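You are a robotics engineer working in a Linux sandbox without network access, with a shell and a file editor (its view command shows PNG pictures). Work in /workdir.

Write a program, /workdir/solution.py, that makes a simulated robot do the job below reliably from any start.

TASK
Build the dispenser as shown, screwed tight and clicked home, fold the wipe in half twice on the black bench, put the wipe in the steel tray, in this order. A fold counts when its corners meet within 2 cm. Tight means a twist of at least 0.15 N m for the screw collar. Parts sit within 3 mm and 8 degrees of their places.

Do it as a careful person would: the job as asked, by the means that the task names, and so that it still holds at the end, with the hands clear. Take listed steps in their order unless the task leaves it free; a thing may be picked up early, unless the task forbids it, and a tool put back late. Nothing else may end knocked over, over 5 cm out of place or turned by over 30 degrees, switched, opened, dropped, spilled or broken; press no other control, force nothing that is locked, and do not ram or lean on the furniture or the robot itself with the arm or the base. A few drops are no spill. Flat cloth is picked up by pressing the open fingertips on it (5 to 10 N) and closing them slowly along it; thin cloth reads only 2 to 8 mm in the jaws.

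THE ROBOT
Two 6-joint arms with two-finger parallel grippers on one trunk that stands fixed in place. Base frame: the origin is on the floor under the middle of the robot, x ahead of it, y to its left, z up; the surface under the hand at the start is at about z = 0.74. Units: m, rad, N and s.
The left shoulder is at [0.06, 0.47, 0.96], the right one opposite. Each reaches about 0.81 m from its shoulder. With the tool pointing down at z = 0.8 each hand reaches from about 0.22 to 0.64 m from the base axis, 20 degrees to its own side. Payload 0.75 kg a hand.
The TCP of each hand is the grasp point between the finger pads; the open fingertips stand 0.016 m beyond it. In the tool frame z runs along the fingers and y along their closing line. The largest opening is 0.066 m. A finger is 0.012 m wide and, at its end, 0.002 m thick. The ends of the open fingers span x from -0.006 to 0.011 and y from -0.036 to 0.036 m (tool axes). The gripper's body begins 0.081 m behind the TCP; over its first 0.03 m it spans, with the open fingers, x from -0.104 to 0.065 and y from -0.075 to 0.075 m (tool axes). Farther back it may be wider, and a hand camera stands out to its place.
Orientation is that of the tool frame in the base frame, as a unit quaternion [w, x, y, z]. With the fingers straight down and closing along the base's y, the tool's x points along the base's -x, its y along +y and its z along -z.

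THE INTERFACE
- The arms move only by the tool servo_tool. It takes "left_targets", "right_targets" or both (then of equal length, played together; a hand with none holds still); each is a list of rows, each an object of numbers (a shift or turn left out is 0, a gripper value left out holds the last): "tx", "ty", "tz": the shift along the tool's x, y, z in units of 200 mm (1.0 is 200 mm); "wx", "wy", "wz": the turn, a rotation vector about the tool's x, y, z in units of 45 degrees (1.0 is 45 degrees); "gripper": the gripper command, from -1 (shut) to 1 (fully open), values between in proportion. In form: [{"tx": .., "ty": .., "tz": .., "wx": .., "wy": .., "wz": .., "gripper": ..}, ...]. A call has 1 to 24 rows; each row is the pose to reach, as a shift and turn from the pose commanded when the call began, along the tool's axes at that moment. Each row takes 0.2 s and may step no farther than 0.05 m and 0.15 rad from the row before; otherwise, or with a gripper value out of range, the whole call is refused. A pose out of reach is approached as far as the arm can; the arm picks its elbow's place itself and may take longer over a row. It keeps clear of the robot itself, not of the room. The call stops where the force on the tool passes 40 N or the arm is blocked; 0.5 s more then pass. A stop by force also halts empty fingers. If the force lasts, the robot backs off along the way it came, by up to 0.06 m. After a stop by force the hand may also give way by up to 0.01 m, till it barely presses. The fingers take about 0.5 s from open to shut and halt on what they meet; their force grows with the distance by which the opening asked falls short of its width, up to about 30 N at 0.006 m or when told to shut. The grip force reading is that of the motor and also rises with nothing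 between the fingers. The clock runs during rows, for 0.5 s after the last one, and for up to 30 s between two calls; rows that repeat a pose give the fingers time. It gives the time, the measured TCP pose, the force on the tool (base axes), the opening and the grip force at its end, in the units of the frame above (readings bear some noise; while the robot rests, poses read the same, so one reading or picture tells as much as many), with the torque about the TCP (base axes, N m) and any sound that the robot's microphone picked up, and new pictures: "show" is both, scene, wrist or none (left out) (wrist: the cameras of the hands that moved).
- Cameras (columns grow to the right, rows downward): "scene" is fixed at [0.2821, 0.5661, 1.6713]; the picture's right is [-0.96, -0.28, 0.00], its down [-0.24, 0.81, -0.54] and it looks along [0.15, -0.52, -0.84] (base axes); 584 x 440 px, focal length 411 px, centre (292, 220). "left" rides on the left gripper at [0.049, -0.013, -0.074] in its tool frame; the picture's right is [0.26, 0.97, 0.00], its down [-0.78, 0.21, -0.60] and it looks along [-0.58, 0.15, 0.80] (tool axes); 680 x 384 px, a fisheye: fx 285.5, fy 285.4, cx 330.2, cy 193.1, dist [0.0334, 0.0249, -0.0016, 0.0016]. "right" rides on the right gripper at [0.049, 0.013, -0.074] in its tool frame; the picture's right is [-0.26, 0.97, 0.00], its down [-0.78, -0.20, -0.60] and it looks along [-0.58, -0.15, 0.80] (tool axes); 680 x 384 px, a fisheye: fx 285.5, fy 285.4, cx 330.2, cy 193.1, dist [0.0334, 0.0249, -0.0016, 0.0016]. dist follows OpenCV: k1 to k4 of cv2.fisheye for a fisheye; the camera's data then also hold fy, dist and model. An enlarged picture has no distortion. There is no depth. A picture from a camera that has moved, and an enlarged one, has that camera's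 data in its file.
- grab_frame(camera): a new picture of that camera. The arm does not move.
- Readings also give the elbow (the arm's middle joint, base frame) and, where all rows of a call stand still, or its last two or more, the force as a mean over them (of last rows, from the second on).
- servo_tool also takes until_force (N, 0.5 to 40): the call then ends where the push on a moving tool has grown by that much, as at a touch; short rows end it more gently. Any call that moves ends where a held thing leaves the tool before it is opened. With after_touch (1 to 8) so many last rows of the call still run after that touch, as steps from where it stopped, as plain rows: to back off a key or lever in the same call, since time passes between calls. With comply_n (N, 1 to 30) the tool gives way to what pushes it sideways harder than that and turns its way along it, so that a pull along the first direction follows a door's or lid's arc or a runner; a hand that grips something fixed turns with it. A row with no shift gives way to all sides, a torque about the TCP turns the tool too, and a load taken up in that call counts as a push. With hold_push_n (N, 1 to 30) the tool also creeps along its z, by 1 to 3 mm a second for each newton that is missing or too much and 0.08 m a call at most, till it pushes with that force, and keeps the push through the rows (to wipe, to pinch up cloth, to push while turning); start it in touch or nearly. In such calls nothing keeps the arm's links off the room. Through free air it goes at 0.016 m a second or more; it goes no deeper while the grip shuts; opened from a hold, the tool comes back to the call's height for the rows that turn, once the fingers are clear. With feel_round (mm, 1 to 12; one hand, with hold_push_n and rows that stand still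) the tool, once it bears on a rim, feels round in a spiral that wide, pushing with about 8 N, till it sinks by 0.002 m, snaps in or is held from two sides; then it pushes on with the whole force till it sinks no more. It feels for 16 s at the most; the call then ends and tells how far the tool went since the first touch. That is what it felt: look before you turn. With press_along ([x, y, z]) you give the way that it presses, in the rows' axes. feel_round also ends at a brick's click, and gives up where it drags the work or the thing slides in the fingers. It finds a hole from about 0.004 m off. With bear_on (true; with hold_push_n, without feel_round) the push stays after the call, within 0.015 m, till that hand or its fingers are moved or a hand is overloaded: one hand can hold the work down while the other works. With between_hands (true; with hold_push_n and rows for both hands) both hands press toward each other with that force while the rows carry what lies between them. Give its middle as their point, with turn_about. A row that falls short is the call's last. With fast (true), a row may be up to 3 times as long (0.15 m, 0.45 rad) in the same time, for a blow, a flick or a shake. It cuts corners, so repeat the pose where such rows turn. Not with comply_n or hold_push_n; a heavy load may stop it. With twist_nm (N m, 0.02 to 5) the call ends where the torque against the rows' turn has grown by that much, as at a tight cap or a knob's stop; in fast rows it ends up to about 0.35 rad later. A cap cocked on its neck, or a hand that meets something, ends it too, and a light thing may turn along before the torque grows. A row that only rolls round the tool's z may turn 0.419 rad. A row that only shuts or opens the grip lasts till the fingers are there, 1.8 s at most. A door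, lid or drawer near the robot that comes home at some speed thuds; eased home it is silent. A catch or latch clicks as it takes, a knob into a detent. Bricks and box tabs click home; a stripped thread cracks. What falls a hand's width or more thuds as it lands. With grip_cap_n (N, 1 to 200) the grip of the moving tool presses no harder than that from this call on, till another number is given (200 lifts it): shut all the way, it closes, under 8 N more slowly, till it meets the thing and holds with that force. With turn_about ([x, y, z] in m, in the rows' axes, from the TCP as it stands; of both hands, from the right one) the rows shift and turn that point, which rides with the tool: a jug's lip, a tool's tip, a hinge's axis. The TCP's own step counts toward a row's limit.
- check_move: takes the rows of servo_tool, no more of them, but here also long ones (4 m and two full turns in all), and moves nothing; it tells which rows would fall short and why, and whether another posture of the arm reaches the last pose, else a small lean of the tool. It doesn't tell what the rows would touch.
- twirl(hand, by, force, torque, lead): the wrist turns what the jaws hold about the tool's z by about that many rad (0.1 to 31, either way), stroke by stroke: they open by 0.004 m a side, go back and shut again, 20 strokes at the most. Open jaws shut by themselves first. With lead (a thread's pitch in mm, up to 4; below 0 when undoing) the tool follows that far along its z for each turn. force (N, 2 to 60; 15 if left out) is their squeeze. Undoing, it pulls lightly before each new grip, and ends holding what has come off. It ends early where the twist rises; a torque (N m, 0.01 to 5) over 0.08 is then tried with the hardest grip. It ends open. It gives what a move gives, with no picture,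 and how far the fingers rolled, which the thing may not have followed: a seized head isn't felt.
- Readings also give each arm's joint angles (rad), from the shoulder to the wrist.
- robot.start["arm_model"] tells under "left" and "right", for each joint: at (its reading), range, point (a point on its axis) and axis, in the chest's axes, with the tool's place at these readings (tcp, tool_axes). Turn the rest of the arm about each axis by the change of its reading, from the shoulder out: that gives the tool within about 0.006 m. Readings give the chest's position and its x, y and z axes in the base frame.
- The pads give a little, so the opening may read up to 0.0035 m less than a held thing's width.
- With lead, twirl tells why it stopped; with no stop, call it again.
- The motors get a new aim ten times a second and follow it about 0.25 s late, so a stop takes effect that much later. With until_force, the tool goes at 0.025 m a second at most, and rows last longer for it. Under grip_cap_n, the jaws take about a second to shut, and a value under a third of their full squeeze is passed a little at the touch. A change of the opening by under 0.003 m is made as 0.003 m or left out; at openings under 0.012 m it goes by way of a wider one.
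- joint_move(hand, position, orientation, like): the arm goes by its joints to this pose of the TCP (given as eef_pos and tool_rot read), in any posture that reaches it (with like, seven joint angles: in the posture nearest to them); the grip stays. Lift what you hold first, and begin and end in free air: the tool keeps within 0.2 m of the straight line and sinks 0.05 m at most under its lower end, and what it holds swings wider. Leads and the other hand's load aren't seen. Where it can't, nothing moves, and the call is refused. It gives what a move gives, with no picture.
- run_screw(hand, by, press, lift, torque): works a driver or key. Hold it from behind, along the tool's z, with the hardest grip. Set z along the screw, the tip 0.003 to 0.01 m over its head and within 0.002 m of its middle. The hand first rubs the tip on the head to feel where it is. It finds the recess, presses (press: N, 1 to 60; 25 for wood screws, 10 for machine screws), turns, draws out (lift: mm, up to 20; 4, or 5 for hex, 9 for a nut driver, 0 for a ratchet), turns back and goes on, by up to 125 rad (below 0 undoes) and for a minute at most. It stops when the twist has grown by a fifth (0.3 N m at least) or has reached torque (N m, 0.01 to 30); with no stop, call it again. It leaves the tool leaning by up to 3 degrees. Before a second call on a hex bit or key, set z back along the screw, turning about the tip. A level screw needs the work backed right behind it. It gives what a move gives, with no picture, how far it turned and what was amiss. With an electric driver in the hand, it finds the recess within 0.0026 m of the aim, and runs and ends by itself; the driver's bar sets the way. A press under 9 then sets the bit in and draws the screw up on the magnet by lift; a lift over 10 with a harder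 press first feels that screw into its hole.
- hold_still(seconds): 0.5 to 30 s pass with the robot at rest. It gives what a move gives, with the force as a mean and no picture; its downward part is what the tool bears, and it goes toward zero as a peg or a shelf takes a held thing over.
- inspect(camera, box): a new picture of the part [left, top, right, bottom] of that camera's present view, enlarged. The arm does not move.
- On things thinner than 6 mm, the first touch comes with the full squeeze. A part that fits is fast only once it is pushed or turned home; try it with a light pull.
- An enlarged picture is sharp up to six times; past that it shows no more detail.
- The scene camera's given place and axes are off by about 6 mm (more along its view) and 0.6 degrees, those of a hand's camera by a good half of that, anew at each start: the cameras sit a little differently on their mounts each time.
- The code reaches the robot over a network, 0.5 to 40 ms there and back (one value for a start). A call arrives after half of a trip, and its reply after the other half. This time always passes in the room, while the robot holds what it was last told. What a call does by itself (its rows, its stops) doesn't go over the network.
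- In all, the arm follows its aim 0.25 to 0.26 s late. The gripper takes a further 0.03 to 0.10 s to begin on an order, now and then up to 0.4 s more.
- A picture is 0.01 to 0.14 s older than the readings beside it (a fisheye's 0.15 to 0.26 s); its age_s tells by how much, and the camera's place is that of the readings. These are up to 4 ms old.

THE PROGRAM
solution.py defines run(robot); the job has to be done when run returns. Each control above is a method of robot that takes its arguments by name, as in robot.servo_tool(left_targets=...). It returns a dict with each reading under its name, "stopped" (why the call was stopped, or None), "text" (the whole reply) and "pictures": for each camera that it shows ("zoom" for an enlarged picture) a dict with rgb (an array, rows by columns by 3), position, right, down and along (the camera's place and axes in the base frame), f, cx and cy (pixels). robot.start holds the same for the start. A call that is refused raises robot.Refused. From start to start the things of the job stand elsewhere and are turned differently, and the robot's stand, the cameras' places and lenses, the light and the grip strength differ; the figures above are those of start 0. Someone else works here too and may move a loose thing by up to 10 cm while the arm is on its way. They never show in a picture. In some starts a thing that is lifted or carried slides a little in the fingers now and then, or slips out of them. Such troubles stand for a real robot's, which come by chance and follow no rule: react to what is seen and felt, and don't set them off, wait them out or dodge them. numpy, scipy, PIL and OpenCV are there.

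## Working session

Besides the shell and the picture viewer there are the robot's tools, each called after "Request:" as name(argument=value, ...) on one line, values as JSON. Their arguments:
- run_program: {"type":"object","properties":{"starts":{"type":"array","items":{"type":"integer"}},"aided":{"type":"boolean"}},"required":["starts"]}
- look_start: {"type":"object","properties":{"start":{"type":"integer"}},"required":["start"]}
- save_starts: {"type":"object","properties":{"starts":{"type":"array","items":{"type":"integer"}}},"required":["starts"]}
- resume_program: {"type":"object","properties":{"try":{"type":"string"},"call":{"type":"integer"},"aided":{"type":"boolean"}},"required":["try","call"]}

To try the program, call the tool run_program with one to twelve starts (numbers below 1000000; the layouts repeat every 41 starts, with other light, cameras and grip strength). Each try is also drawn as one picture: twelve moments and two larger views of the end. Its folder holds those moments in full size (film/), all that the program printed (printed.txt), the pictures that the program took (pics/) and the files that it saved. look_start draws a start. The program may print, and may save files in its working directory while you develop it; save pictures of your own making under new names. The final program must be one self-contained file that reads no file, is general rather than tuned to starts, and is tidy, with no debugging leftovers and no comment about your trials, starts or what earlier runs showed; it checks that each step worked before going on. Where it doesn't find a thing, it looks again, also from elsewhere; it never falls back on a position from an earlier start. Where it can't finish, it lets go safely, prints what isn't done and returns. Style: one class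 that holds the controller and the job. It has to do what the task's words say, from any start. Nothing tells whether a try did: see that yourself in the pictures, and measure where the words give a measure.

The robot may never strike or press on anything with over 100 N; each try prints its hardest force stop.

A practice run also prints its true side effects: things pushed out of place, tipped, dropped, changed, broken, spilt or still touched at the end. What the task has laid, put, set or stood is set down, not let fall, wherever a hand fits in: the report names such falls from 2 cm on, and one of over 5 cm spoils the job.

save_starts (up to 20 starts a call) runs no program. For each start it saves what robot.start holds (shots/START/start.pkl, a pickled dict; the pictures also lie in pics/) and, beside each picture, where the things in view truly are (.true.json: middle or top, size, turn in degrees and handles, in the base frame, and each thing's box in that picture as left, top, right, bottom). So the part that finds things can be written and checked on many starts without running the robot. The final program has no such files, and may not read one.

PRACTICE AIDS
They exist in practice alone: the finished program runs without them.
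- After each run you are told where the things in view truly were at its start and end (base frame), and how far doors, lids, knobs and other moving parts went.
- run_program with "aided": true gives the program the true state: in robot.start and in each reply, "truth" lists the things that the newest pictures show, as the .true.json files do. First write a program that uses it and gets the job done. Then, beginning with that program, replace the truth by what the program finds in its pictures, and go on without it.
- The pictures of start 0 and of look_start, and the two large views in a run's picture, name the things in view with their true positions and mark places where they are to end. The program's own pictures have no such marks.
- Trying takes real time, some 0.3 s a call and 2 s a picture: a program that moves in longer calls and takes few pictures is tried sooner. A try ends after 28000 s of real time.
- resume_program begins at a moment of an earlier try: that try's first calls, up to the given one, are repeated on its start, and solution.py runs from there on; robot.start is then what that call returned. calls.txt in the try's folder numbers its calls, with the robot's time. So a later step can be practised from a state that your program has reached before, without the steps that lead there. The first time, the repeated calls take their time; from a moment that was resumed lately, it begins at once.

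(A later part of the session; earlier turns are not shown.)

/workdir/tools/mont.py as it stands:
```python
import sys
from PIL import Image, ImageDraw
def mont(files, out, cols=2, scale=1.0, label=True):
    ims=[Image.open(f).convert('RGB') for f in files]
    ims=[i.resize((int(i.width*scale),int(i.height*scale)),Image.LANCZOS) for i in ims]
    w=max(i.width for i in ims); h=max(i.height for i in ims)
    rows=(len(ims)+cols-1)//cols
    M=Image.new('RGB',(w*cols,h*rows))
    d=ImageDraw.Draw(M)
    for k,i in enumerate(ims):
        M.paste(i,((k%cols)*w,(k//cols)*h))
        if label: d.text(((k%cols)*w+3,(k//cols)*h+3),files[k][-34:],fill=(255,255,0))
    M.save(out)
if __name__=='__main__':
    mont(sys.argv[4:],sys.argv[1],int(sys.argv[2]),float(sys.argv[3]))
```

View /workdir/tmp/a.png

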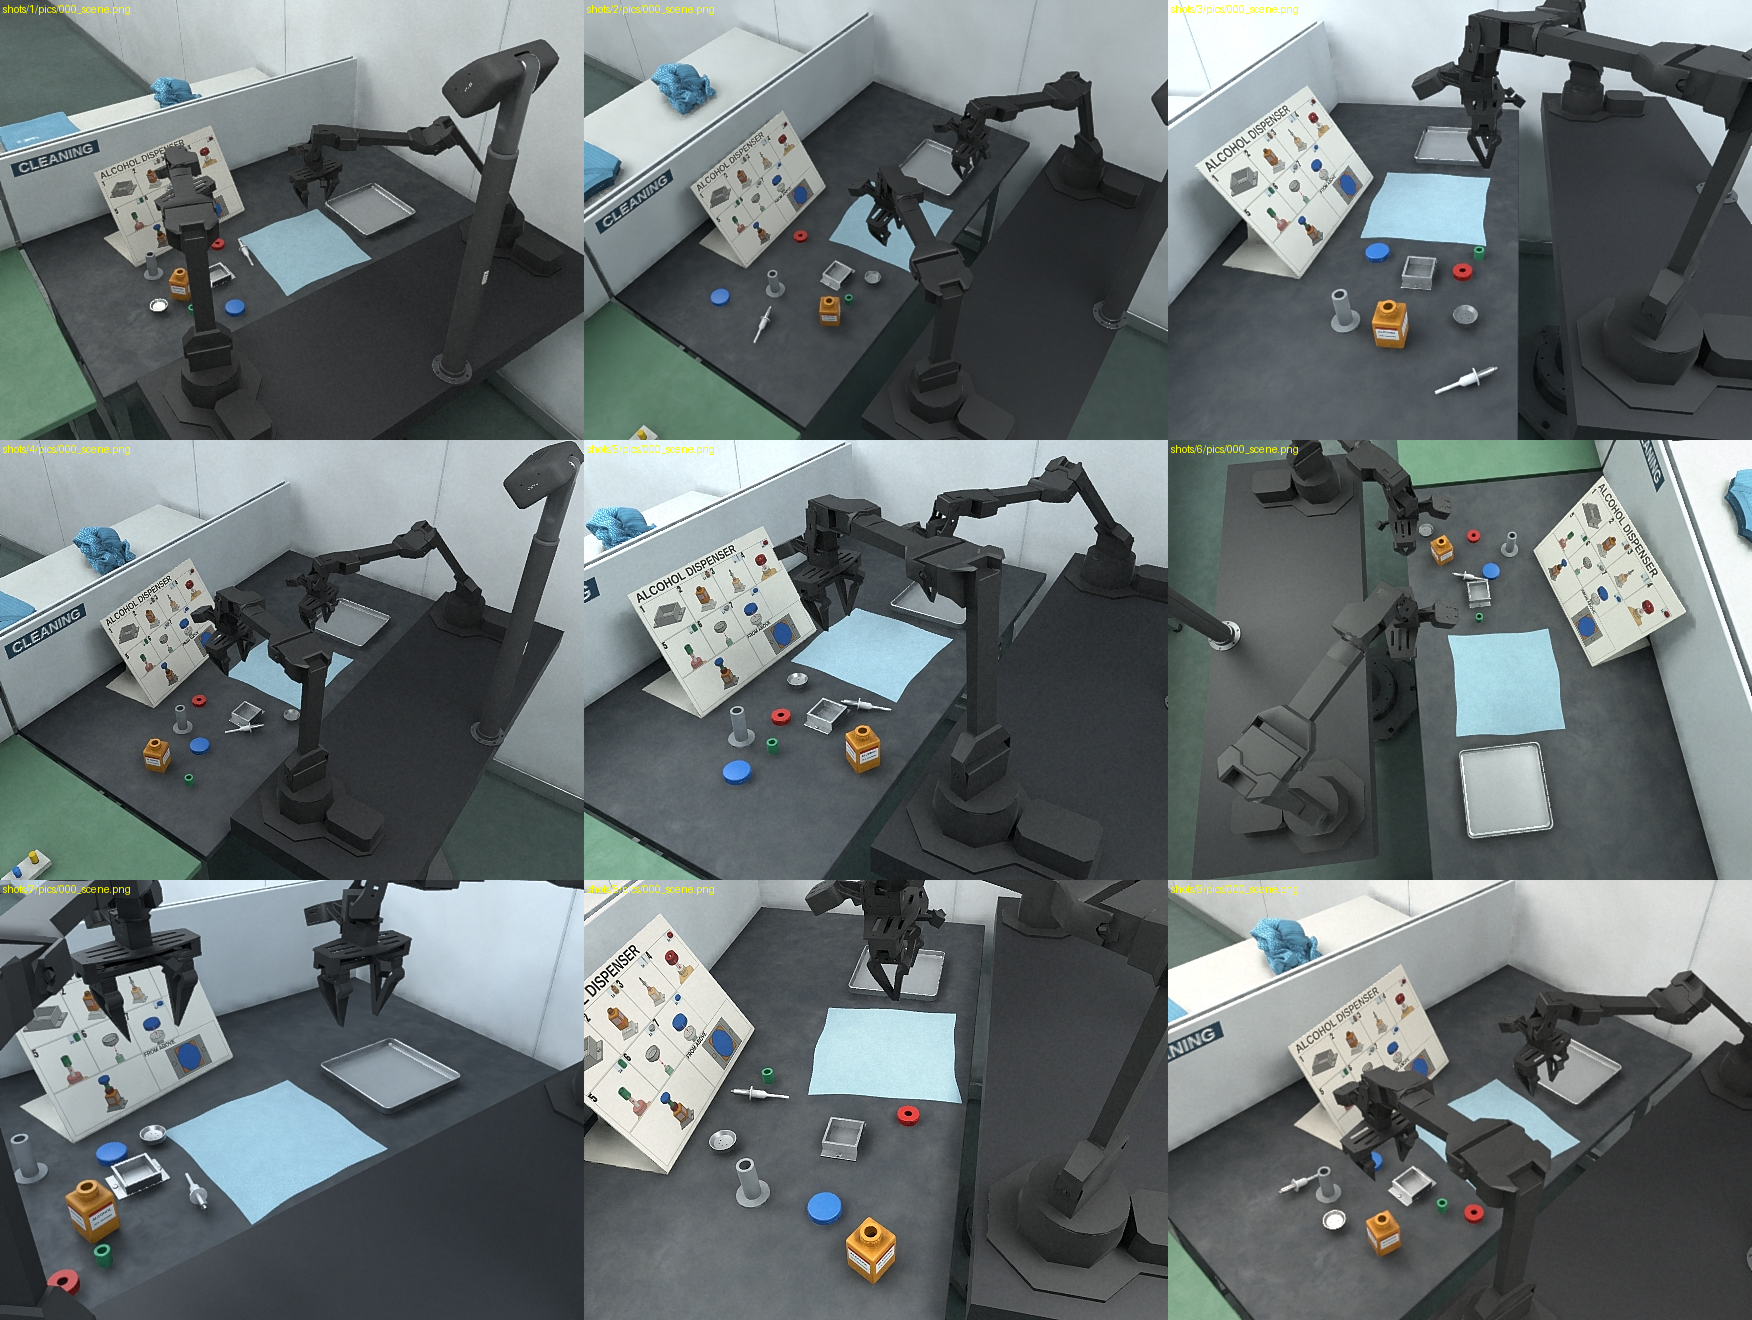

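```bash
cd /workdir; cat > solution.py <<'EOF'
import numpy as np, pickle, time
from scipy.spatial.transform import Rotation as Rot
np.set_printoptions(precision=4,suppress=True,linewidth=200)
def q2R(q): return Rot.from_quat([q[1],q[2],q[3],q[0]]).as_matrix()
DOWN=np.diag([-1.,1,-1])
def rv(v): return Rot.from_rotvec(v).as_matrix()
def lg(R): return Rot.from_matrix(R).as_rotvec()
def run(robot):
    s=robot.start; log=[]
    C={h:[np.array(s[h+'_eef_pos']),q2R(s[h+'_tool_rot'])] for h in('left','right')}
    def go(h,p,R,tag='',pic=False,step=0.04,**kw):
        p=np.array(p,float)
        while True:
            p0,R0=C[h]; d=R0.T@(p-p0); w=lg(R0.T@R)
            n=max(1,int(np.ceil(max(np.linalg.norm(d)/step,np.linalg.norm(w)/0.13))))
            m=min(n,24)
            rows=[dict(zip(('tx','ty','tz','wx','wy','wz'),map(float,np.r_[d/0.2,w/(np.pi/4)]*(i+1)/n))) for i in range(m)]
            t=time.time()
            r=robot.servo_tool(**{h+'_targets':rows},**kw)
            C[h]=[p0+R0@d*m/n,R0@rv(w*m/n)]
            if m==n: break
        pr=np.array(r[h+'_eef_pos']);Rr=q2R(r[h+'_tool_rot'])
        print(tag,'t',r['clock'],'cmd',p,'err mm',np.round((pr-p)*1000,1),'deg',np.round(np.degrees(lg(Rr@R.T)),1),'F',r[h+'_contact_force'],'T',r[h+'_ft_torque'],r['stopped'])
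        e=dict(tag=tag,h=h,p=p,R=R,r={k:v for k,v in r.items() if k!='pictures'})
        if pic:
            g=robot.grab_frame(camera=h); e['pic']=g['pictures'][h]; e['g']={k:v for k,v in g.items() if k!='pictures'}
        log.append(e); return r
    r=go('left',*C['left'],'zero'); print(r['text'])
    r=robot.hold_still(seconds=1); print(r['text'])
    go('right',[0.3,-0.45,1.05],DOWN,'park')
    p=np.array([0.45,0.28,0.92])
    go('left',p,DOWN,'p',pic=True); print(log[-1]['g'])
    for ax in range(3):
        for k in list(range(1,13))+list(range(11,-13,-1))+list(range(-11,1)):
            q=p.copy(); q[ax]+=k*0.001
            go('left',q,DOWN,'step%d'%ax,pic=(k in(12,-12,0)))
    rng=np.random.default_rng(0)
    for i in range(50):
        c=np.array([0.46,0.31,0.74])+np.r_[rng.uniform(-.06,.06,2),0]
        R=rv([0,0,rng.uniform(-1.6,1.6)])@DOWN
        R=rv(np.r_[rng.uniform(-.35,.35,2),0])@R
        al=R@np.array([-0.45,0.1,0.89]); hgt=rng.uniform(0.24,0.36)
        cam=c-al/-al[2]*hgt
        q=cam-R@np.array([0.049,-0.013,-0.074])
        w=q-R[:,2]*0.2-np.array([0.06,0.47,0.96])
        if np.linalg.norm(w)>0.58: continue
        go('left',q,R,'rand',pic=True)
    pickle.dump(log,open('log.pkl','wb'))
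EOF
```

```text
(no output)
```

Request:
run_program(starts=[0], aided=true)

```text
start 0: the program ran to its end; ended at 235 s after 251 calls; force stops 0; side effects: none; picture: runs/003_start0/film.png
truly, at the start (base frame, m): dispenser bottle middle [0.59, 0.209, 0.783], turned -68.0 degrees; dispenser pump middle [0.66, 0.358, 0.752], turned 157.0 degrees; travel lock sleeve middle [0.44, 0.381, 0.752], turned -84.0 degrees; screw collar middle [0.506, 0.38, 0.747], turned -166.0 degrees; pump dish middle [0.322, 0.244, 0.75], turned 137.0 degrees; dust cover middle [0.355, 0.378, 0.747], turned -147.0 degrees; wipe middle [0.456, -0.036, 0.74], its own corners [[0.306, 0.127, 0.741], [0.294, -0.175, 0.741], [0.597, -0.193, 0.741], [0.609, 0.11, 0.741]], 100% lying open; black bench top [0.602, 0.0, 0.74], turned -90.0 degrees; tray top [0.46, -0.335, 0.744], turned -90.0 degrees; steel tray middle [0.46, -0.335, 0.751], turned -90.0 degrees; pump stand middle [0.585, 0.39, 0.779], turned -90.0 degrees
truly, at the end (base frame, m): dispenser bottle middle [0.59, 0.209, 0.783], turned -68.0 degrees; dispenser pump middle [0.66, 0.358, 0.752], turned 157.0 degrees; travel lock sleeve middle [0.44, 0.381, 0.752], turned -84.0 degrees; screw collar middle [0.506, 0.38, 0.747], turned -166.0 degrees; pump dish middle [0.322, 0.244, 0.75], turned 137.0 degrees; dust cover middle [0.355, 0.378, 0.747], turned -147.0 degrees; wipe middle [0.456, -0.036, 0.74], its own corners [[0.306, 0.127, 0.741], [0.294, -0.175, 0.741], [0.597, -0.193, 0.741], [0.609, 0.11, 0.741]], 100% lying open; black bench top [0.602, 0.0, 0.74], turned -90.0 degrees; tray top [0.46, -0.335, 0.744], turned -90.0 degrees; pump stand middle [0.585, 0.39, 0.779], turned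 -90.0 degrees; steel tray middle [0.46, -0.335, 0.751], turned -90.0 degrees
rand t 179.1 cmd [0.3865 0.2689 0.9351] err mm [-0.9  1.7  2. ] deg [-0.5 -0.3  0.9] F [-4.0, 3.0, 1.5] T [-0.03, -0.01, 0.15] None
rand t 180.9 cmd [0.4864 0.3199 0.918 ] err mm [-2.3 -1.1  0.3] deg [0.  0.2 0.3] F [-10.1, 2.9, -1.0] T [0.12, 0.01, 0.08] None
rand t 183.6 cmd [0.2709 0.2939 0.9818] err mm [ 2.5 -0.3  0.9] deg [-0.1 -0.1 -0.1] F [5.9, -4.2, 1.3] T [-0.08, 0.0, -0.11] None
rand t 186.4 cmd [0.3916 0.1179 1.0017] err mm [ 0.1  4.2 -1.3] deg [0.3 0.1 0.1] F [-5.1, 10.2, -3.1] T [-0.07, 0.02, -0.09] None
rand t 190.3 cmd [0.4594 0.3954 0.9294] err mm [-3.6 -2.4 -0.4] deg [-0.4  0.3  0.5] F [-10.3, 0.1, -1.1] T [-0.08, -0.02, 0.16] None
rand t 194.0 cmd [0.4804 0.2899 0.9838] err mm [-1.5  2.2 -5.8] deg [-0.1  0.9  0.1] F [-4.2, 1.7, -4.8] T [-0.09, -0.1, -0.08] None
rand t 199.2 cmd [0.3196 0.3581 0.9562] err mm [ 1.8 -0.1  0.9] deg [-0.3 -0.2  0.8] F [6.1, -4.4, 0.8] T [0.0, 0.04, 0.13] None
rand t 203.8 cmd [0.3907 0.1505 0.9307] err mm [1.5 3.5 0.1] deg [ 0.4 -0.1 -0.1] F [-8.7, 9.2, -0.4] T [0.05, -0.04, -0.11] None
rand t 205.1 cmd [0.405  0.2026 0.9995] err mm [ 1.6 -0.9 -6.9] deg [0.9 0.6 0.2] F [6.0, -4.8, -1.0] T [0.06, -0.1, 0.11] None
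rand t 208.4 cmd [0.318  0.3478 1.0196] err mm [ 0.3 -3.2 -0.3] deg [-0.3 -0.1  0.4] F [5.9, -5.9, 1.0] T [-0.03, 0.07, 0.1] None
rand t 211.9 cmd [0.4308 0.2702 0.9757] err mm [-2.2 -0.7  1. ] deg [ 0.   0.3 -0.8] F [-10.8, 4.4, -2.2] T [0.06, 0.01, -0.12] None
rand t 216.3 cmd [0.4314 0.3934 0.9385] err mm [ 1.3 -4.9 -2.4] deg [-0.2  0.5  0.2] F [10.2, -4.6, -0.7] T [0.06, -0.02, 0.09] None
rand t 219.0 cmd [0.4952 0.343  0.9056] err mm [-2.6 -2.6  0.9] deg [-0.4  0.2 -0.8] F [-12.8, 2.3, -1.1] T [0.03, -0.13, -0.13] None
rand t 221.1 cmd [0.4906 0.2956 0.9257] err mm [-0.9  2.1 -9.4] deg [ 0.3  1.5 -0.1] F [4.0, -0.4, -3.2] T [0.0, 0.06, -0.1] None
rand t 223.0 cmd [0.3599 0.3219 0.9067] err mm [ 1.9 -2.5 -0.6] deg [-0.   0.2  0.5] F [7.7, -2.9, -0.2] T [0.06, 0.01, 0.02] None
rand t 225.8 cmd [0.4801 0.4115 1.0138] err mm [-2.3 -4.  -1. ] deg [-0.6  0.1  0.4] F [-13.0, 1.7, -4.5] T [-0.04, -0.09, 0.12] None
rand t 230.1 cmd [0.4403 0.1284 1.0077] err mm [-1.7  2.   0.1] deg [ 0.2  0.1 -0.5] F [-11.0, 11.8, -5.0] T [-0.07, 0.08, -0.11] None
rand t 233.0 cmd [0.3537 0.3473 0.9628] err mm [ 3.1 -2.6  0.5] deg [-0.3 -0.2  0. ] F [8.5, -3.4, 0.2] T [0.06, -0.01, 0.09] None
rand t 235.1 cmd [0.425  0.337  0.9928] err mm [-2.6  0.7  0.5] deg [-0.5  0.   0.7] F [-8.7, 4.9, -3.1] T [-0.07, -0.06, 0.1] None
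```

```bash
cd /workdir; head -n 50 runs/002_start0/printed.txt | cut -c1-700; grep step0 runs/002_start0/printed.txt | awk 'NR%2==0' | cut -c1-150; grep step1 runs/002_start0/printed.txt | awk 'NR%3==0' | cut -c1-150; grep step2 runs/002_start0/printed.txt | awk 'NR%3==0' | cut -c1-150
```

```text
head: cannot open 'runs/002_start0/printed.txt' for reading: No such file or directory
grep: runs/002_start0/printed.txt: No such file or directory
grep: runs/002_start0/printed.txt: No such file or directory
grep: runs/002_start0/printed.txt: No such file or directory
```

```bash
cd /workdir; P=runs/003_start0/printed.txt; head -n 48 $P | cut -c1-400; grep step0 $P | awk 'NR%2==0' | cut -c1-150; grep step1 $P | awk 'NR%3==0' | cut -c1-150; grep step2 $P | awk 'NR%3==0' | cut -c1-150; head -5 runs/003_start0/calls.txt | cut -c1-300
```

```text
zero t 0.8 cmd [0.3729 0.2495 1.0642] err mm [ 0.5 -0.3  0.1] deg [-0.  -0.1 -0. ] F [3.8, -2.8, 2.8] T [-0.04, 0.16, -0.06] None
clock: 0.8
left_eef_pos: [0.3734, 0.2492, 1.0643]
left_tool_rot: [-0.008, 0.001, 1.0, 0.006]
left_contact_force: [3.8, -2.8, 2.8]
left_mean force: [2.69, -1.6, 1.72]
left_ft_torque: [-0.04, 0.16, -0.06]
left_grip_width: 0.0659
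left_gripper_force: 0.1
left_joint angles: [0.614, 0.094, 0.0, 1.44, 0.0, 1.627, 0.613]
left_elbow: [0.1319, 0.42, 1.253]
right_eef_pos: [0.3407, -0.088, 0.9904]
right_tool_rot: [-0.007, -0.003, 1.0, -0.009]
right_contact_force: [0.6, 1.2, 1.2]
right_mean force: [0.67, 1.59, 0.52]
right_ft_torque: [-0.09, -0.03, -0.01]
right_grip_width: 0.0659
right_gripper_force: 0.1
right_joint angles: [0.935, 0.429, 0.0, 1.201, 0.002, 1.534, 0.93]
right_elbow: [0.1661, -0.3258, 1.2078]
left joints allow a turn about the tool's z of: [3.665, -2.443]
chest position: [0.0002, 0.0, 0.9599]
chest axes: [[1.0, 0.0, 0.0], [0.0, 1.0, 0.0], [0.0, 0.0, 1.0]]
clock: 2.3
left_eef_pos: [0.3733, 0.2493, 1.0642]
left_tool_rot: [-0.008, 0.001, 1.0, 0.006]
left_contact_force: [4.2, -2.1, 2.0]
left_mean force: [3.89, -2.35, 2.65]
left_ft_torque: [-0.06, 0.13, -0.04]
left_grip_width: 0.0659
left_gripper_force: 0.0
left_joint angles: [0.614, 0.094, 0.0, 1.44, 0.0, 1.627, 0.613]
left_elbow: [0.1319, 0.42, 1.253]
right_eef_pos: [0.3407, -0.088, 0.9904]
right_tool_rot: [-0.007, -0.003, 1.0, -0.009]
right_contact_force: [0.6, 2.1, 0.3]
right_mean force: [0.97, 1.46, 0.71]
right_ft_torque: [-0.08, -0.01, -0.03]
right_grip_width: 0.0659
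right_gripper_force: 0.0
right_joint angles: [0.935, 0.429, 0.0, 1.201, 0.002, 1.534, 0.93]
right_elbow: [0.1661, -0.3258, 1.2078]
chest position: [0.0002, 0.0, 0.9599]
chest axes: [[1.0, 0.0, 0.0], [0.0, 1.0, 0.0], [0.0, 0.0, 1.0]]
park t 4.8 cmd [ 0.3  -0.45  1.05] err mm [ 0.5  1.6 -1.7] deg [0.8 0.  0. ] F [6.3, 1.1, 3.2] T [-0.07, -0.14, -0.1] None
p t 6.3 cmd [0.45 0.28 0.92] err mm [ 1.6 -3.5  5.6] deg [-0.5 -0.3  0.1] F [1.6, -1.2, 3.8] T [0.09, 0.02, 0.09] None
{'stopped': None, 'text': 'taken', 'taken': '', 'truth': [{'name': 'dispenser bottle', 'centre': [0.59, 0.209, 0.783], 'size': [0.052, 0.052, 0.086], 'yaw': -68.0, 'tilt': 0, 'foot_top_z': [0.74, 0.826]}, {'name': 'dispenser pump', 'centre': [0.66, 0.358, 0.752], 'size': [0.029, 0.029, 0.113], 'yaw': 157.0, 'tilt': 81, 'foot_top_z': [0.726, 0.777]}, {'name': 'travel lock sleeve', 'centre': [0.44, 
step0 t 7.0 cmd [0.451 0.28  0.92 ] err mm [ 0.3 -3.4  4.1] deg [-0.3 -0.2  0. ] F [-3.1, 0.3, 1.7] T [0.1, -0.08, 0.09] None
step0 t 7.7 cmd [0.452 0.28  0.92 ] err mm [-0.5 -2.9  3.6] deg [-0.3 -0.1  0. ] F [-4.2, 1.1, 1.2] T [0.01, -0.11, 0.12] None
step0 t 9.2 cmd [0.454 0.28  0.92 ] err mm [-2.6 -1.9  1.9] deg [-0.1  0.1  0. ] F [-7.7, 3.5, 0.6] T [-0.05, 0.09, 0.08] None
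step0 t 10.6 cmd [0.456 0.28  0.92 ] err mm [-3.6 -2.   0.8] deg [ 0.   0.2 -0.1] F [-9.6, 4.0, -0.7] T [-0.07, 0.01, 0.11] None
step0 t 12.0 cmd [0.458 0.28  0.92 ] err mm [-3.8 -2.6  0.4] deg [-0.1  0.1  0. ] F [-10.1, 3.9, -1.5] T [-0.11, -0.02, 0.11] None
step0 t 13.4 cmd [0.46 0.28 0.92] err mm [-4.  -2.4  0.7] deg [-0.1  0.1  0. ] F [-9.4, 3.8, -2.1] T [-0.08, -0.07, 0.11] None
step0 t 14.8 cmd [0.462 0.28  0.92 ] err mm [-3.5 -2.6  1.3] deg [0.  0.1 0. ] F [-9.9, 4.4, -1.0] T [-0.07, -0.04, 0.14] None
step0 t 16.3 cmd [0.46 0.28 0.92] err mm [-0.4 -2.9  1.3] deg [-0.2 -0.1  0. ] F [0.0, -1.4, 1.6] T [-0.05, 0.11, 0.09] None
step0 t 17.7 cmd [0.458 0.28  0.92 ] err mm [ 1.9 -3.   1.1] deg [-0.2 -0.2  0. ] F [4.0, -2.7, 1.6] T [0.01, 0.08, 0.08] None
step0 t 19.1 cmd [0.456 0.28  0.92 ] err mm [ 2.1 -2.2 -1.3] deg [-0.1  0.1  0. ] F [7.2, -3.4, 0.1] T [-0.05, 0.02, -0.02] None
step0 t 20.6 cmd [0.454 0.28  0.92 ] err mm [ 1.4 -0.7 -4.6] deg [0.2 0.5 0. ] F [10.8, -5.0, -1.1] T [-0.03, 0.12, -0.03] None
step0 t 22.0 cmd [0.452 0.28  0.92 ] err mm [ 2.4 -0.3 -4.5] deg [0.2 0.6 0. ] F [12.2, -3.7, -1.3] T [-0.03, 0.08, -0.02] None
step0 t 23.4 cmd [0.45 0.28 0.92] err mm [ 2.5  0.6 -4.7] deg [0.2 0.6 0. ] F [11.1, -3.6, -0.4] T [-0.01, 0.11, -0.11] None
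step0 t 24.8 cmd [0.448 0.28  0.92 ] err mm [ 2.9  0.5 -4.4] deg [0.2 0.5 0.1] F [12.1, -4.9, -1.2] T [-0.01, 0.12, -0.09] None
step0 t 26.3 cmd [0.446 0.28  0.92 ] err mm [ 2.1  0.8 -3.3] deg [0.1 0.5 0.1] F [11.4, -4.5, -0.2] T [-0.05, 0.05, -0.13] None
step0 t 27.7 cmd [0.444 0.28  0.92 ] err mm [ 2.5  0.9 -4.1] deg [0.2 0.5 0.1] F [10.4, -4.2, -0.5] T [-0.02, 0.11, -0.1] None
step0 t 29.1 cmd [0.442 0.28  0.92 ] err mm [ 2.7  1.2 -4.3] deg [0.2 0.5 0.1] F [11.1, -5.2, -1.3] T [0.03, 0.1, -0.1] None
step0 t 30.5 cmd [0.44 0.28 0.92] err mm [ 2.1  1.  -4. ] deg [0.2 0.5 0.1] F [11.7, -5.4, -1.3] T [0.03, 0.09, -0.09] None
step0 t 32.0 cmd [0.438 0.28  0.92 ] err mm [ 3.2  1.  -4.6] deg [0.2 0.5 0.1] F [10.9, -3.4, -0.6] T [-0.05, 0.03, -0.1] None
step0 t 33.4 cmd [0.44 0.28 0.92] err mm [ 0.7  1.1 -4.2] deg [0.2 0.5 0.1] F [3.3, -1.0, -2.8] T [-0.09, -0.07, -0.13] None
step0 t 34.8 cmd [0.442 0.28  0.92 ] err mm [-1.4  1.2 -3.8] deg [0.2 0.6 0.1] F [-1.2, 1.4, -2.6] T [-0.13, -0.08, -0.02] None
step0 t 36.2 cmd [0.444 0.28  0.92 ] err mm [-2.5  0.6 -2. ] deg [0.2 0.5 0.1] F [-6.6, 5.0, -2.8] T [-0.03, -0.01, -0.04] None
step0 t 37.7 cmd [0.446 0.28  0.92 ] err mm [-3.7  0.2 -0.9] deg [0.1 0.3 0.1] F [-7.8, 3.1, -2.2] T [-0.08, -0.08, 0.01] None
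step0 t 39.1 cmd [0.448 0.28  0.92 ] err mm [-3.7 -0.5  0.8] deg [0.  0.1 0.1] F [-9.4, 4.3, -1.1] T [-0.08, -0.04, 0.14] None
step0 t 40.5 cmd [0.45 0.28 0.92] err mm [-3.  -2.1  0.4] deg [0.  0.1 0. ] F [-10.7, 4.1, -1.1] T [-0.07, -0.01, 0.1] None
step1 t 42.7 cmd [0.45  0.283 0.92 ] err mm [-1.8 -3.1  0.4] deg [0.  0.1 0. ] F [-4.1, 1.3, -0.7] T [-0.05, -0.06, 0.11] None
step1 t 44.8 cmd [0.45  0.286 0.92 ] err mm [-0.2 -3.9  0.3] deg [0. 0. 0.] F [2.6, -2.5, 0.0] T [-0.06, -0.03, 0.14] None
step1 t 46.9 cmd [0.45  0.289 0.92 ] err mm [ 0.7 -4.3 -0.2] deg [ 0.   0.  -0.1] F [7.5, -4.4, 1.4] T [0.01, 0.01, 0.1] None
step1 t 49.1 cmd [0.45  0.292 0.92 ] err mm [ 1.1 -3.3 -1.9] deg [0.  0.1 0. ] F [7.5, -4.3, 1.1] T [0.01, 0.08, 0.12] None
step1 t 51.2 cmd [0.45  0.289 0.92 ] err mm [ 0.7 -0.1 -2.1] deg [0.  0.2 0. ] F [4.8, -2.5, 0.1] T [-0.01, 0.05, -0.09] None
step1 t 53.4 cmd [0.45  0.286 0.92 ] err mm [ 0.6  2.8 -1.8] deg [0.  0.2 0.1] F [0.6, 1.9, -0.6] T [-0.04, -0.05, -0.14] None
step1 t 55.5 cmd [0.45  0.283 0.92 ] err mm [-0.8  2.6 -1.2] deg [0.1 0.3 0. ] F [-8.3, 5.2, -1.9] T [-0.04, -0.1, -0.14] None
step1 t 57.6 cmd [0.45 0.28 0.92] err mm [-1.4  2.8  0.4] deg [0.1 0.2 0.1] F [-8.1, 4.5, -2.0] T [0.0, -0.03, -0.12] None
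step1 t 59.8 cmd [0.45  0.277 0.92 ] err mm [-0.6  3.1  1.2] deg [0.  0.1 0.1] F [-8.8, 5.5, -1.4] T [-0.06, -0.06, -0.12] None
step1 t 61.9 cmd [0.45  0.274 0.92 ] err mm [-0.8  3.3  0.3] deg [0.  0.1 0.1] F [-8.2, 6.2, -2.2] T [-0.08, -0.06, -0.1] None
step1 t 64.0 cmd [0.45  0.271 0.92 ] err mm [-1.4  3.2  0.3] deg [0.  0.1 0. ] F [-9.0, 5.6, -0.9] T [-0.06, -0.04, -0.11] None
step1 t 66.2 cmd [0.45  0.268 0.92 ] err mm [-0.4  3.3  0.2] deg [0.  0.1 0. ] F [-9.4, 6.3, -1.3] T [-0.07, -0.04, -0.07] None
step1 t 68.3 cmd [0.45  0.271 0.92 ] err mm [-0.6 -0.1  0.3] deg [0.  0.1 0. ] F [-2.2, 1.0, 0.4] T [0.0, 0.04, 0.01] None
step1 t 70.5 cmd [0.45  0.274 0.92 ] err mm [ 0.  -3.2  0.2] deg [0. 0. 0.] F [3.1, -3.0, 0.8] T [-0.01, 0.02, 0.11] None
step1 t 72.6 cmd [0.45  0.277 0.92 ] err mm [-0.4 -3.9 -1.1] deg [0.1 0.2 0. ] F [7.1, -6.1, 1.5] T [0.01, 0.12, 0.12] None
step1 t 74.7 cmd [0.45 0.28 0.92] err mm [-0.2 -4.3 -2.4] deg [0.1 0.2 0. ] F [7.1, -4.4, 0.8] T [0.0, 0.01, 0.11] None
step2 t 76.9 cmd [0.45  0.28  0.923] err mm [-1.  -3.5 -5.3] deg [0.2 0.6 0. ] F [4.1, -2.7, -3.0] T [-0.04, -0.05, 0.09] None
step2 t 79.0 cmd [0.45  0.28  0.926] err mm [-1.8 -2.2 -7.9] deg [0.5 0.8 0. ] F [4.1, -3.6, -3.1] T [-0.04, -0.09, 0.08] None
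step2 t 81.2 cmd [0.45  0.28  0.929] err mm [-3.2 -1.3 -8.8] deg [0.5 1.1 0. ] F [1.3, -1.4, -4.4] T [-0.02, -0.05, 0.1] None
step2 t 83.3 cmd [0.45  0.28  0.932] err mm [-4.3 -0.7 -9.7] deg [0.6 1.3 0. ] F [0.8, -0.7, -5.9] T [-0.04, -0.1, 0.05] None
step2 t 85.4 cmd [0.45  0.28  0.929] err mm [-3.3 -0.8 -6.1] deg [0.5 1.  0. ] F [0.3, -0.7, -2.9] T [0.02, 0.07, 0.06] None
step2 t 87.6 cmd [0.45  0.28  0.926] err mm [-0.8 -2.  -3. ] deg [0.1 0.3 0. ] F [2.9, -1.2, 0.1] T [0.03, 0.08, 0.05] None
step2 t 89.7 cmd [0.45  0.28  0.923] err mm [ 0.1 -2.3  0.2] deg [0.  0.1 0. ] F [4.3, -2.1, 1.1] T [0.01, 0.11, 0.07] None
step2 t 91.8 cmd [0.45 0.28 0.92] err mm [ 1.1 -2.8  2.5] deg [-0.1 -0.3  0. ] F [5.3, -2.0, 2.8] T [0.05, 0.1, 0.06] None
step2 t 94.0 cmd [0.45  0.28  0.917] err mm [ 1.3 -2.6  4.3] deg [-0.2 -0.3  0.1] F [3.2, -3.1, 2.8] T [0.05, 0.11, 0.06] None
step2 t 96.1 cmd [0.45  0.28  0.914] err mm [ 1.4 -2.6  4.7] deg [-0.3 -0.7  0.1] F [1.8, -2.1, 4.5] T [0.03, 0.07, 0.09] None
step2 t 98.3 cmd [0.45  0.28  0.911] err mm [ 1.7 -2.7  5.8] deg [-0.3 -0.7  0.1] F [0.6, -0.8, 3.0] T [0.02, 0.07, 0.03] None
step2 t 100.5 cmd [0.45  0.28  0.908] err mm [ 1.7 -2.6  5.7] deg [-0.3 -0.7  0.1] F [1.5, -1.0, 2.9] T [0.05, 0.07, 0.09] None
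step2 t 102.6 cmd [0.45  0.28  0.911] err mm [ 0.8 -2.   2.2] deg [-0.2 -0.5  0.1] F [1.2, -1.6, 2.1] T [-0.04, -0.09, 0.06] None
step2 t 104.8 cmd [0.45  0.28  0.914] err mm [-0.8 -1.4 -0.9] deg [0.  0.  0.1] F [-0.9, -0.4, -0.9] T [0.0, -0.07, 0.05] None
step2 t 106.9 cmd [0.45  0.28  0.917] err mm [-1.9 -0.6 -3.7] deg [0.2 0.5 0.1] F [-1.1, -0.2, -2.5] T [-0.06, -0.06, 0.11] None
step2 t 109.0 cmd [0.45 0.28 0.92] err mm [-2.7 -0.1 -5. ] deg [0.5 0.7 0.1] F [-4.8, 1.8, -3.4] T [-0.03, -0.07, 0.08] None
1 0.8 s servo_tool
2 2.3 s hold_still
3 4.8 s servo_tool
4 6.3 s servo_tool
5 6.3 s grab_frame
```

```bash
cd /workdir; mkdir -p src; cat > tools/kin.py <<'EOF'
import numpy as np
from scipy.spatial.transform import Rotation as Rot
np.set_printoptions(precision=4,suppress=True,linewidth=200)
def q2R(q): return Rot.from_quat([q[1],q[2],q[3],q[0]]).as_matrix()
DOWN=np.diag([-1.,1,-1])
def rv(v): return Rot.from_rotvec(v).as_matrix()
def lg(R): return Rot.from_matrix(R).as_rotvec()
J=[0,1,3,4,5,6]
class Kin:
    def __init__(s,m,chest):
        s.at=np.array(m['at'])[J]; s.pt=np.array(m['point'])[J]+chest; a=np.array(m['axis'])[J]; s.ax=a/np.linalg.norm(a,axis=1)[:,None]
        s.tcp=np.array(m['tcp'])+chest; s.R=Rot.from_matrix(np.array(m['tool_axes']).T).as_matrix(); s.rng=np.array(m['range'])[J]
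    def fk(s,q,jac=False):
        R=np.eye(3);t=np.zeros(3);A=[];P=[]
        for i in range(6):
            A.append(R@s.ax[i]);P.append(R@s.pt[i]+t)
            r=rv(s.ax[i]*(q[i]-s.at[i])); t=t+R@(s.pt[i]-r@s.pt[i]); R=R@r
        p=R@s.tcp+t
        if jac:
            A=np.array(A);P=np.array(P)
            return p,R@s.R,np.vstack([np.cross(A,p-P).T,A.T]),P
        return p,R@s.R
    def ik(s,p,R,q):
        q=np.array(q,float)
        for _ in range(30):
            p0,R0,Jm,_=s.fk(q,True); e=np.r_[p-p0,lg(R@R0.T)]
            if np.abs(e).max()<1e-7:break
            d=np.linalg.solve(Jm.T@Jm+1e-6*np.eye(6),Jm.T@e); q+=d*min(1,0.3/np.abs(d).max())
        return q
EOF
cat > tmp/an1.py <<'EOF'
import sys,pickle; sys.path.insert(0,'tools')
from kin import *
st=pickle.load(open('shots/0/start.pkl','rb'))
K=Kin(st['arm_model']['left'],np.array([0,0,0.96]))
L=pickle.load(open('runs/003_start0/log.pkl','rb'))
print(K.fk(K.at),st['left_eef_pos'],q2R(st['left_tool_rot']))
E=[];Q=[];D=[]
for e in L:
    if e['h']!='left':continue
    r=e['r'];q=np.array(r['left_joint angles'])[J]
    qr=K.ik(np.array(r['left_eef_pos']),q2R(r['left_tool_rot']),q)
    qc=K.ik(e['p'],e['R'],q)
    p,R=K.fk(q); D.append(np.r_[p-r['left_eef_pos'],qr-q])
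    E.append((qr-qc)*1000);Q.append(qc)
    if e['tag']=='rand': print(np.round(q,2),np.round((qr-qc)*1000,1),np.sign(Q[-1]-Q[-2]))
print(np.mean(D,0)*1000,np.std(D,0)*1000)
E=np.array(E);Q=np.array(Q)
import cv2
im=np.full((6*150,1300,3),255,np.uint8)
for j in range(6):
    y0=j*150+75; cv2.line(im,(0,y0),(1300,y0),(200,200,200))
    for s in(-10,10): cv2.line(im,(0,y0+s*2),(1300,y0+s*2),(230,230,200))
    n=146
    for v,c in[((Q[1:n,j]-Q[1,j])*1000,(0,0,255)),((Q[1:n,j]-Q[1,j])*1000+E[1:n,j],(0,150,0)),(E[1:n,j]*2,(255,0,0))]:
        cv2.polylines(im,[np.c_[np.arange(n-1)*9,y0-v].astype(np.int32)],False,c,1,cv2.LINE_AA)
cv2.imwrite('tmp/a.png',im)
EOF
python3 tmp/an1.py; python3 -c "import matplotlib" ; ls runs/003_start0/pics/*.png | wc -l; python3 tools/mont.py tmp/b.png 2 1 $(ls runs/003_start0/pics/*left.png | sed -n '2p;13p;16p;20p;24p;28p')
```

```text
(array([0.3729, 0.2494, 1.0645]), array([[-0.9998,  0.0017, -0.0181],
       [ 0.0015,  0.9999,  0.0131],
       [ 0.0181,  0.013 , -0.9998]])) [0.3729, 0.2495, 1.0642] [[-0.9998  0.0021 -0.018 ]
 [ 0.0019  0.9999  0.012 ]
 [ 0.018   0.012  -0.9998]]
[-0.33  0.54  0.94  0.28  1.98 -1.72] [-1.6 -3.8 14.4 10.  -3.9  5.7] [-1.  1. -1.  1.  1. -1.]
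[ 0.56  0.57  1.3  -0.13  1.63  0.71] [-3.9 -7.3 12.1  3.1 -4.4 -6.7] [ 1.  1.  1. -1. -1.  1.]
[0.39 0.66 0.95 0.3  1.69 1.12] [ 6.   1.9 -8.8 -0.5 13.9 -1.3] [-1.  1. -1.  1.  1.  1.]
[-0.24  0.19  1.58  0.24  1.56 -1.77] [-1.1 13.  -2.2 10.1 -0.6 -0.4] [-1. -1.  1. -1. -1. -1.]
[ 0.4   0.25  1.67 -0.13  1.31 -0.74] [ -6.7  -9.1  14.7  12.7  -5.2 -17.6] [ 1.  1.  1. -1. -1.  1.]
[0.36 0.37 1.48 0.12 1.31 1.72] [ -3.4  10.7 -12.1   3.7   7.1  -9.2] [-1.  1. -1.  1. -1.  1.]
[ 1.   -0.01  1.85 -0.31  1.44  0.72] [-2.   6.2 -6.9  0.   3.6 11.9] [ 1. -1.  1. -1.  1. -1.]
[0.27 0.35 1.67 0.26 1.35 1.09] [  1.3  -0.7  -0.9   2.3   7.9 -10.6] [-1.  1. -1.  1. -1.  1.]
[ 0.94  0.1   1.94 -0.3   1.18  0.92] [-4.8  9.  -6.1 -0.4  4.  12.6] [ 1. -1.  1. -1. -1. -1.]
[ 0.4  -0.17  2.03 -0.11  1.19 -0.87] [ 0.7  4.9 15.   4.4 -4.4  6.7] [-1. -1.  1.  1.  1. -1.]
[-0.21 -0.24  2.01  0.26  1.53 -0.68] [ -3.    4.4  12.3   7.6   0.1 -17.2] [-1. -1. -1.  1.  1.  1.]
[ 0.32 -0.11  1.84  0.09  1.48  0.31] [ -7.2 -10.6  17.5   9.9  -5.5 -12.6] [ 1.  1. -1. -1. -1.  1.]
[0.59 0.44 1.16 0.02 1.57 1.41] [-4.  -5.4  7.8  2.9  1.2 -6.1] [ 1.  1. -1. -1.  1.  1.]
[ 1.29  0.33  1.31 -0.35  1.72  1.95] [ 8.3 -9.1 14.6 -5.  -2.3 -0.1] [ 1. -1.  1. -1.  1.  1.]
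[ 0.74  0.38  1.44 -0.18  1.47  2.02] [ 1.2 -0.2  0.9 -8.8  7.3 -0.9] [-1.  1.  1.  1. -1.  1.]
[ 0.17 -0.15  1.88 -0.03  1.38 -0.57] [-0.6 10.3 -4.1  9.3 -1.  -1. ] [-1. -1.  1.  1. -1. -1.]
[0.16 0.12 2.02 0.39 1.12 0.3 ] [ 10.   -6.6  -5.9   1.1  -0.2 -11. ] [-1.  1.  1.  1. -1.  1.]
[0.22 0.68 1.11 0.35 1.53 1.54] [-5.2 -4.8  6.8  2.   4.6 -9.6] [ 1.  1. -1. -1.  1.  1.]
[ 0.7   0.31  1.61 -0.15  1.14  2.25] [-1.2 16.4 -3.3  0.4 -6.9 -2.8] [ 1. -1.  1. -1. -1.  1.]
[ 0.07  0.19  1.61  0.17  1.4  -1.16] [ 2.2 -7.1 14.7 13.5 -2.2  0.7] [-1. -1. -1.  1.  1. -1.]
[ 0.17  0.32  1.44  0.11  1.59 -0.52] [-5.1 -9.1 11.9  8.1 -4.2 -6.3] [ 1.  1. -1. -1.  1.  1.]
[0.44 0.65 1.09 0.05 1.65 0.6 ] [-2.9 -6.7 11.9  5.5 -5.2 -6.3] [ 1.  1. -1. -1.  1.  1.]
[ 0.31 -0.01  1.82 -0.23  1.36 -1.09] [ 5.3 11.2 -8.5  6.4  3.1  9.3] [-1. -1.  1. -1. -1. -1.]
[ 0.49 -0.32  2.14 -0.18  1.23 -0.81] [  1.2  11.  -18.3  -1.8   7.9  -1.3] [ 1. -1.  1.  1. -1.  1.]
[0.39 0.31 1.57 0.29 1.09 1.44] [ -4.9  -6.9   7.8   0.8   8.7 -11.7] [-1.  1. -1.  1. -1.  1.]
[ 0.51 -0.15  1.92  0.04  1.16  1.39] [-13.   12.9 -13.9   6.3  -1.1  -0.5] [ 1. -1.  1. -1.  1. -1.]
[ 0.72  0.22  1.74 -0.35  1.33  0.35] [ -4.2 -11.4   7.5   4.7  -2.9  11.7] [ 1.  1. -1. -1.  1. -1.]
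[ 0.37  0.51  1.33 -0.06  1.49 -0.77] [ 2.9 -3.6  5.4  2.6  2.5  7.9] [-1.  1. -1.  1.  1. -1.]
[ 0.83 -0.31  2.17 -0.21  1.18  1.1 ] [-6.   4.1 -6.5 -0.1 -1.3 -7. ] [ 1. -1.  1. -1. -1.  1.]
[ 0.94  0.31  1.39 -0.32  1.29  2.54] [-4.9 -6.6 13.9 -1.6 -1.9 -1.8] [ 1.  1. -1. -1.  1.  1.]
[ 0.08  0.29  1.65  0.24  1.32 -0.57] [ 2.5 -7.4 14.2  9.1 -3.2  7.3] [-1. -1.  1.  1.  1. -1.]
[0.27 0.3  1.48 0.3  1.31 1.68] [-6.7  5.9 11.7  7.5 -1.3 -7.4] [ 1. -1. -1.  1. -1.  1.]
[ 0.61 -0.28  2.26 -0.34  1.04 -0.62] [-4.5  3.  -5.9  1.8  0.1  8.7] [ 1. -1.  1. -1. -1. -1.]
[ 0.79  0.44  1.39 -0.08  1.38  1.99] [-4.5 -2.1  3.5 -7.2  2.6 -4.5] [ 1.  1. -1.  1.  1.  1.]
[0.65 0.29 1.42 0.02 1.44 1.33] [ 2.7 21.3 -8.2 -7.   4.3  7.6] [-1. -1.  1.  1.  1. -1.]
[ 0.58 -0.16  1.9  -0.18  1.51 -0.36] [ 5.6  4.8 -4.7  4.9 -2.2 12.6] [-1. -1.  1. -1.  1. -1.]
[0.45 0.36 1.37 0.11 1.61 1.39] [ 3.9 -1.8  0.3 -0.1  7.5 -9.7] [-1.  1. -1.  1.  1.  1.]
[ 0.34  0.15  1.82 -0.26  1.19 -0.95] [  8.   16.4 -15.    7.5   8.3   7.2] [-1. -1.  1. -1. -1. -1.]
[0.24 0.56 1.28 0.12 1.54 0.16] [  4.3  -5.3   7.1   5.8   1.3 -10.9] [-1.  1. -1.  1.  1.  1.]
[0.3  0.55 1.27 0.18 1.51 1.23] [-4.6 22.8 -3.   1.9  8.  -5.5] [ 1. -1. -1.  1. -1.  1.]
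[ 0.32 -0.02  2.17  0.31  0.87  0.28] [ 5.4 10.  -9.6 -0.5 -0.  14.6] [ 1. -1.  1.  1. -1. -1.]
[ 0.19  0.4   1.2  -0.09  1.79 -0.97] [ 4.3 -4.7 10.3 13.4 -3.8 11.8] [-1.  1. -1. -1.  1. -1.]
[ 0.81  0.56  0.95 -0.2   1.64  1.95] [  0.  -10.2  17.2  -1.   -4.3  -7.6] [ 1.  1. -1. -1. -1.  1.]
[ 0.22 -0.13  2.08  0.32  1.12 -0.26] [ 3.9  8.4 -9.6  4.5 -3.8  1.6] [-1. -1.  1.  1. -1. -1.]
[ 0.46  0.27  1.47 -0.21  1.65 -0.73] [ -3.2 -10.   11.6   9.1  -3.3   8.1] [ 1.  1. -1. -1.  1. -1.]
[ 0.0592 -0.0558  0.1012 -0.0028  0.1148  0.1975 -0.1482  0.0756  0.0807] [0.2416 0.2775 0.3322 0.6872 0.828  1.053  1.0655 1.1233 1.0174]
61Traceback (most recent call last):
  File "<string>", line 1, in <module>
    import matplotlib
ModuleNotFoundError: No module named 'matplotlib'
```

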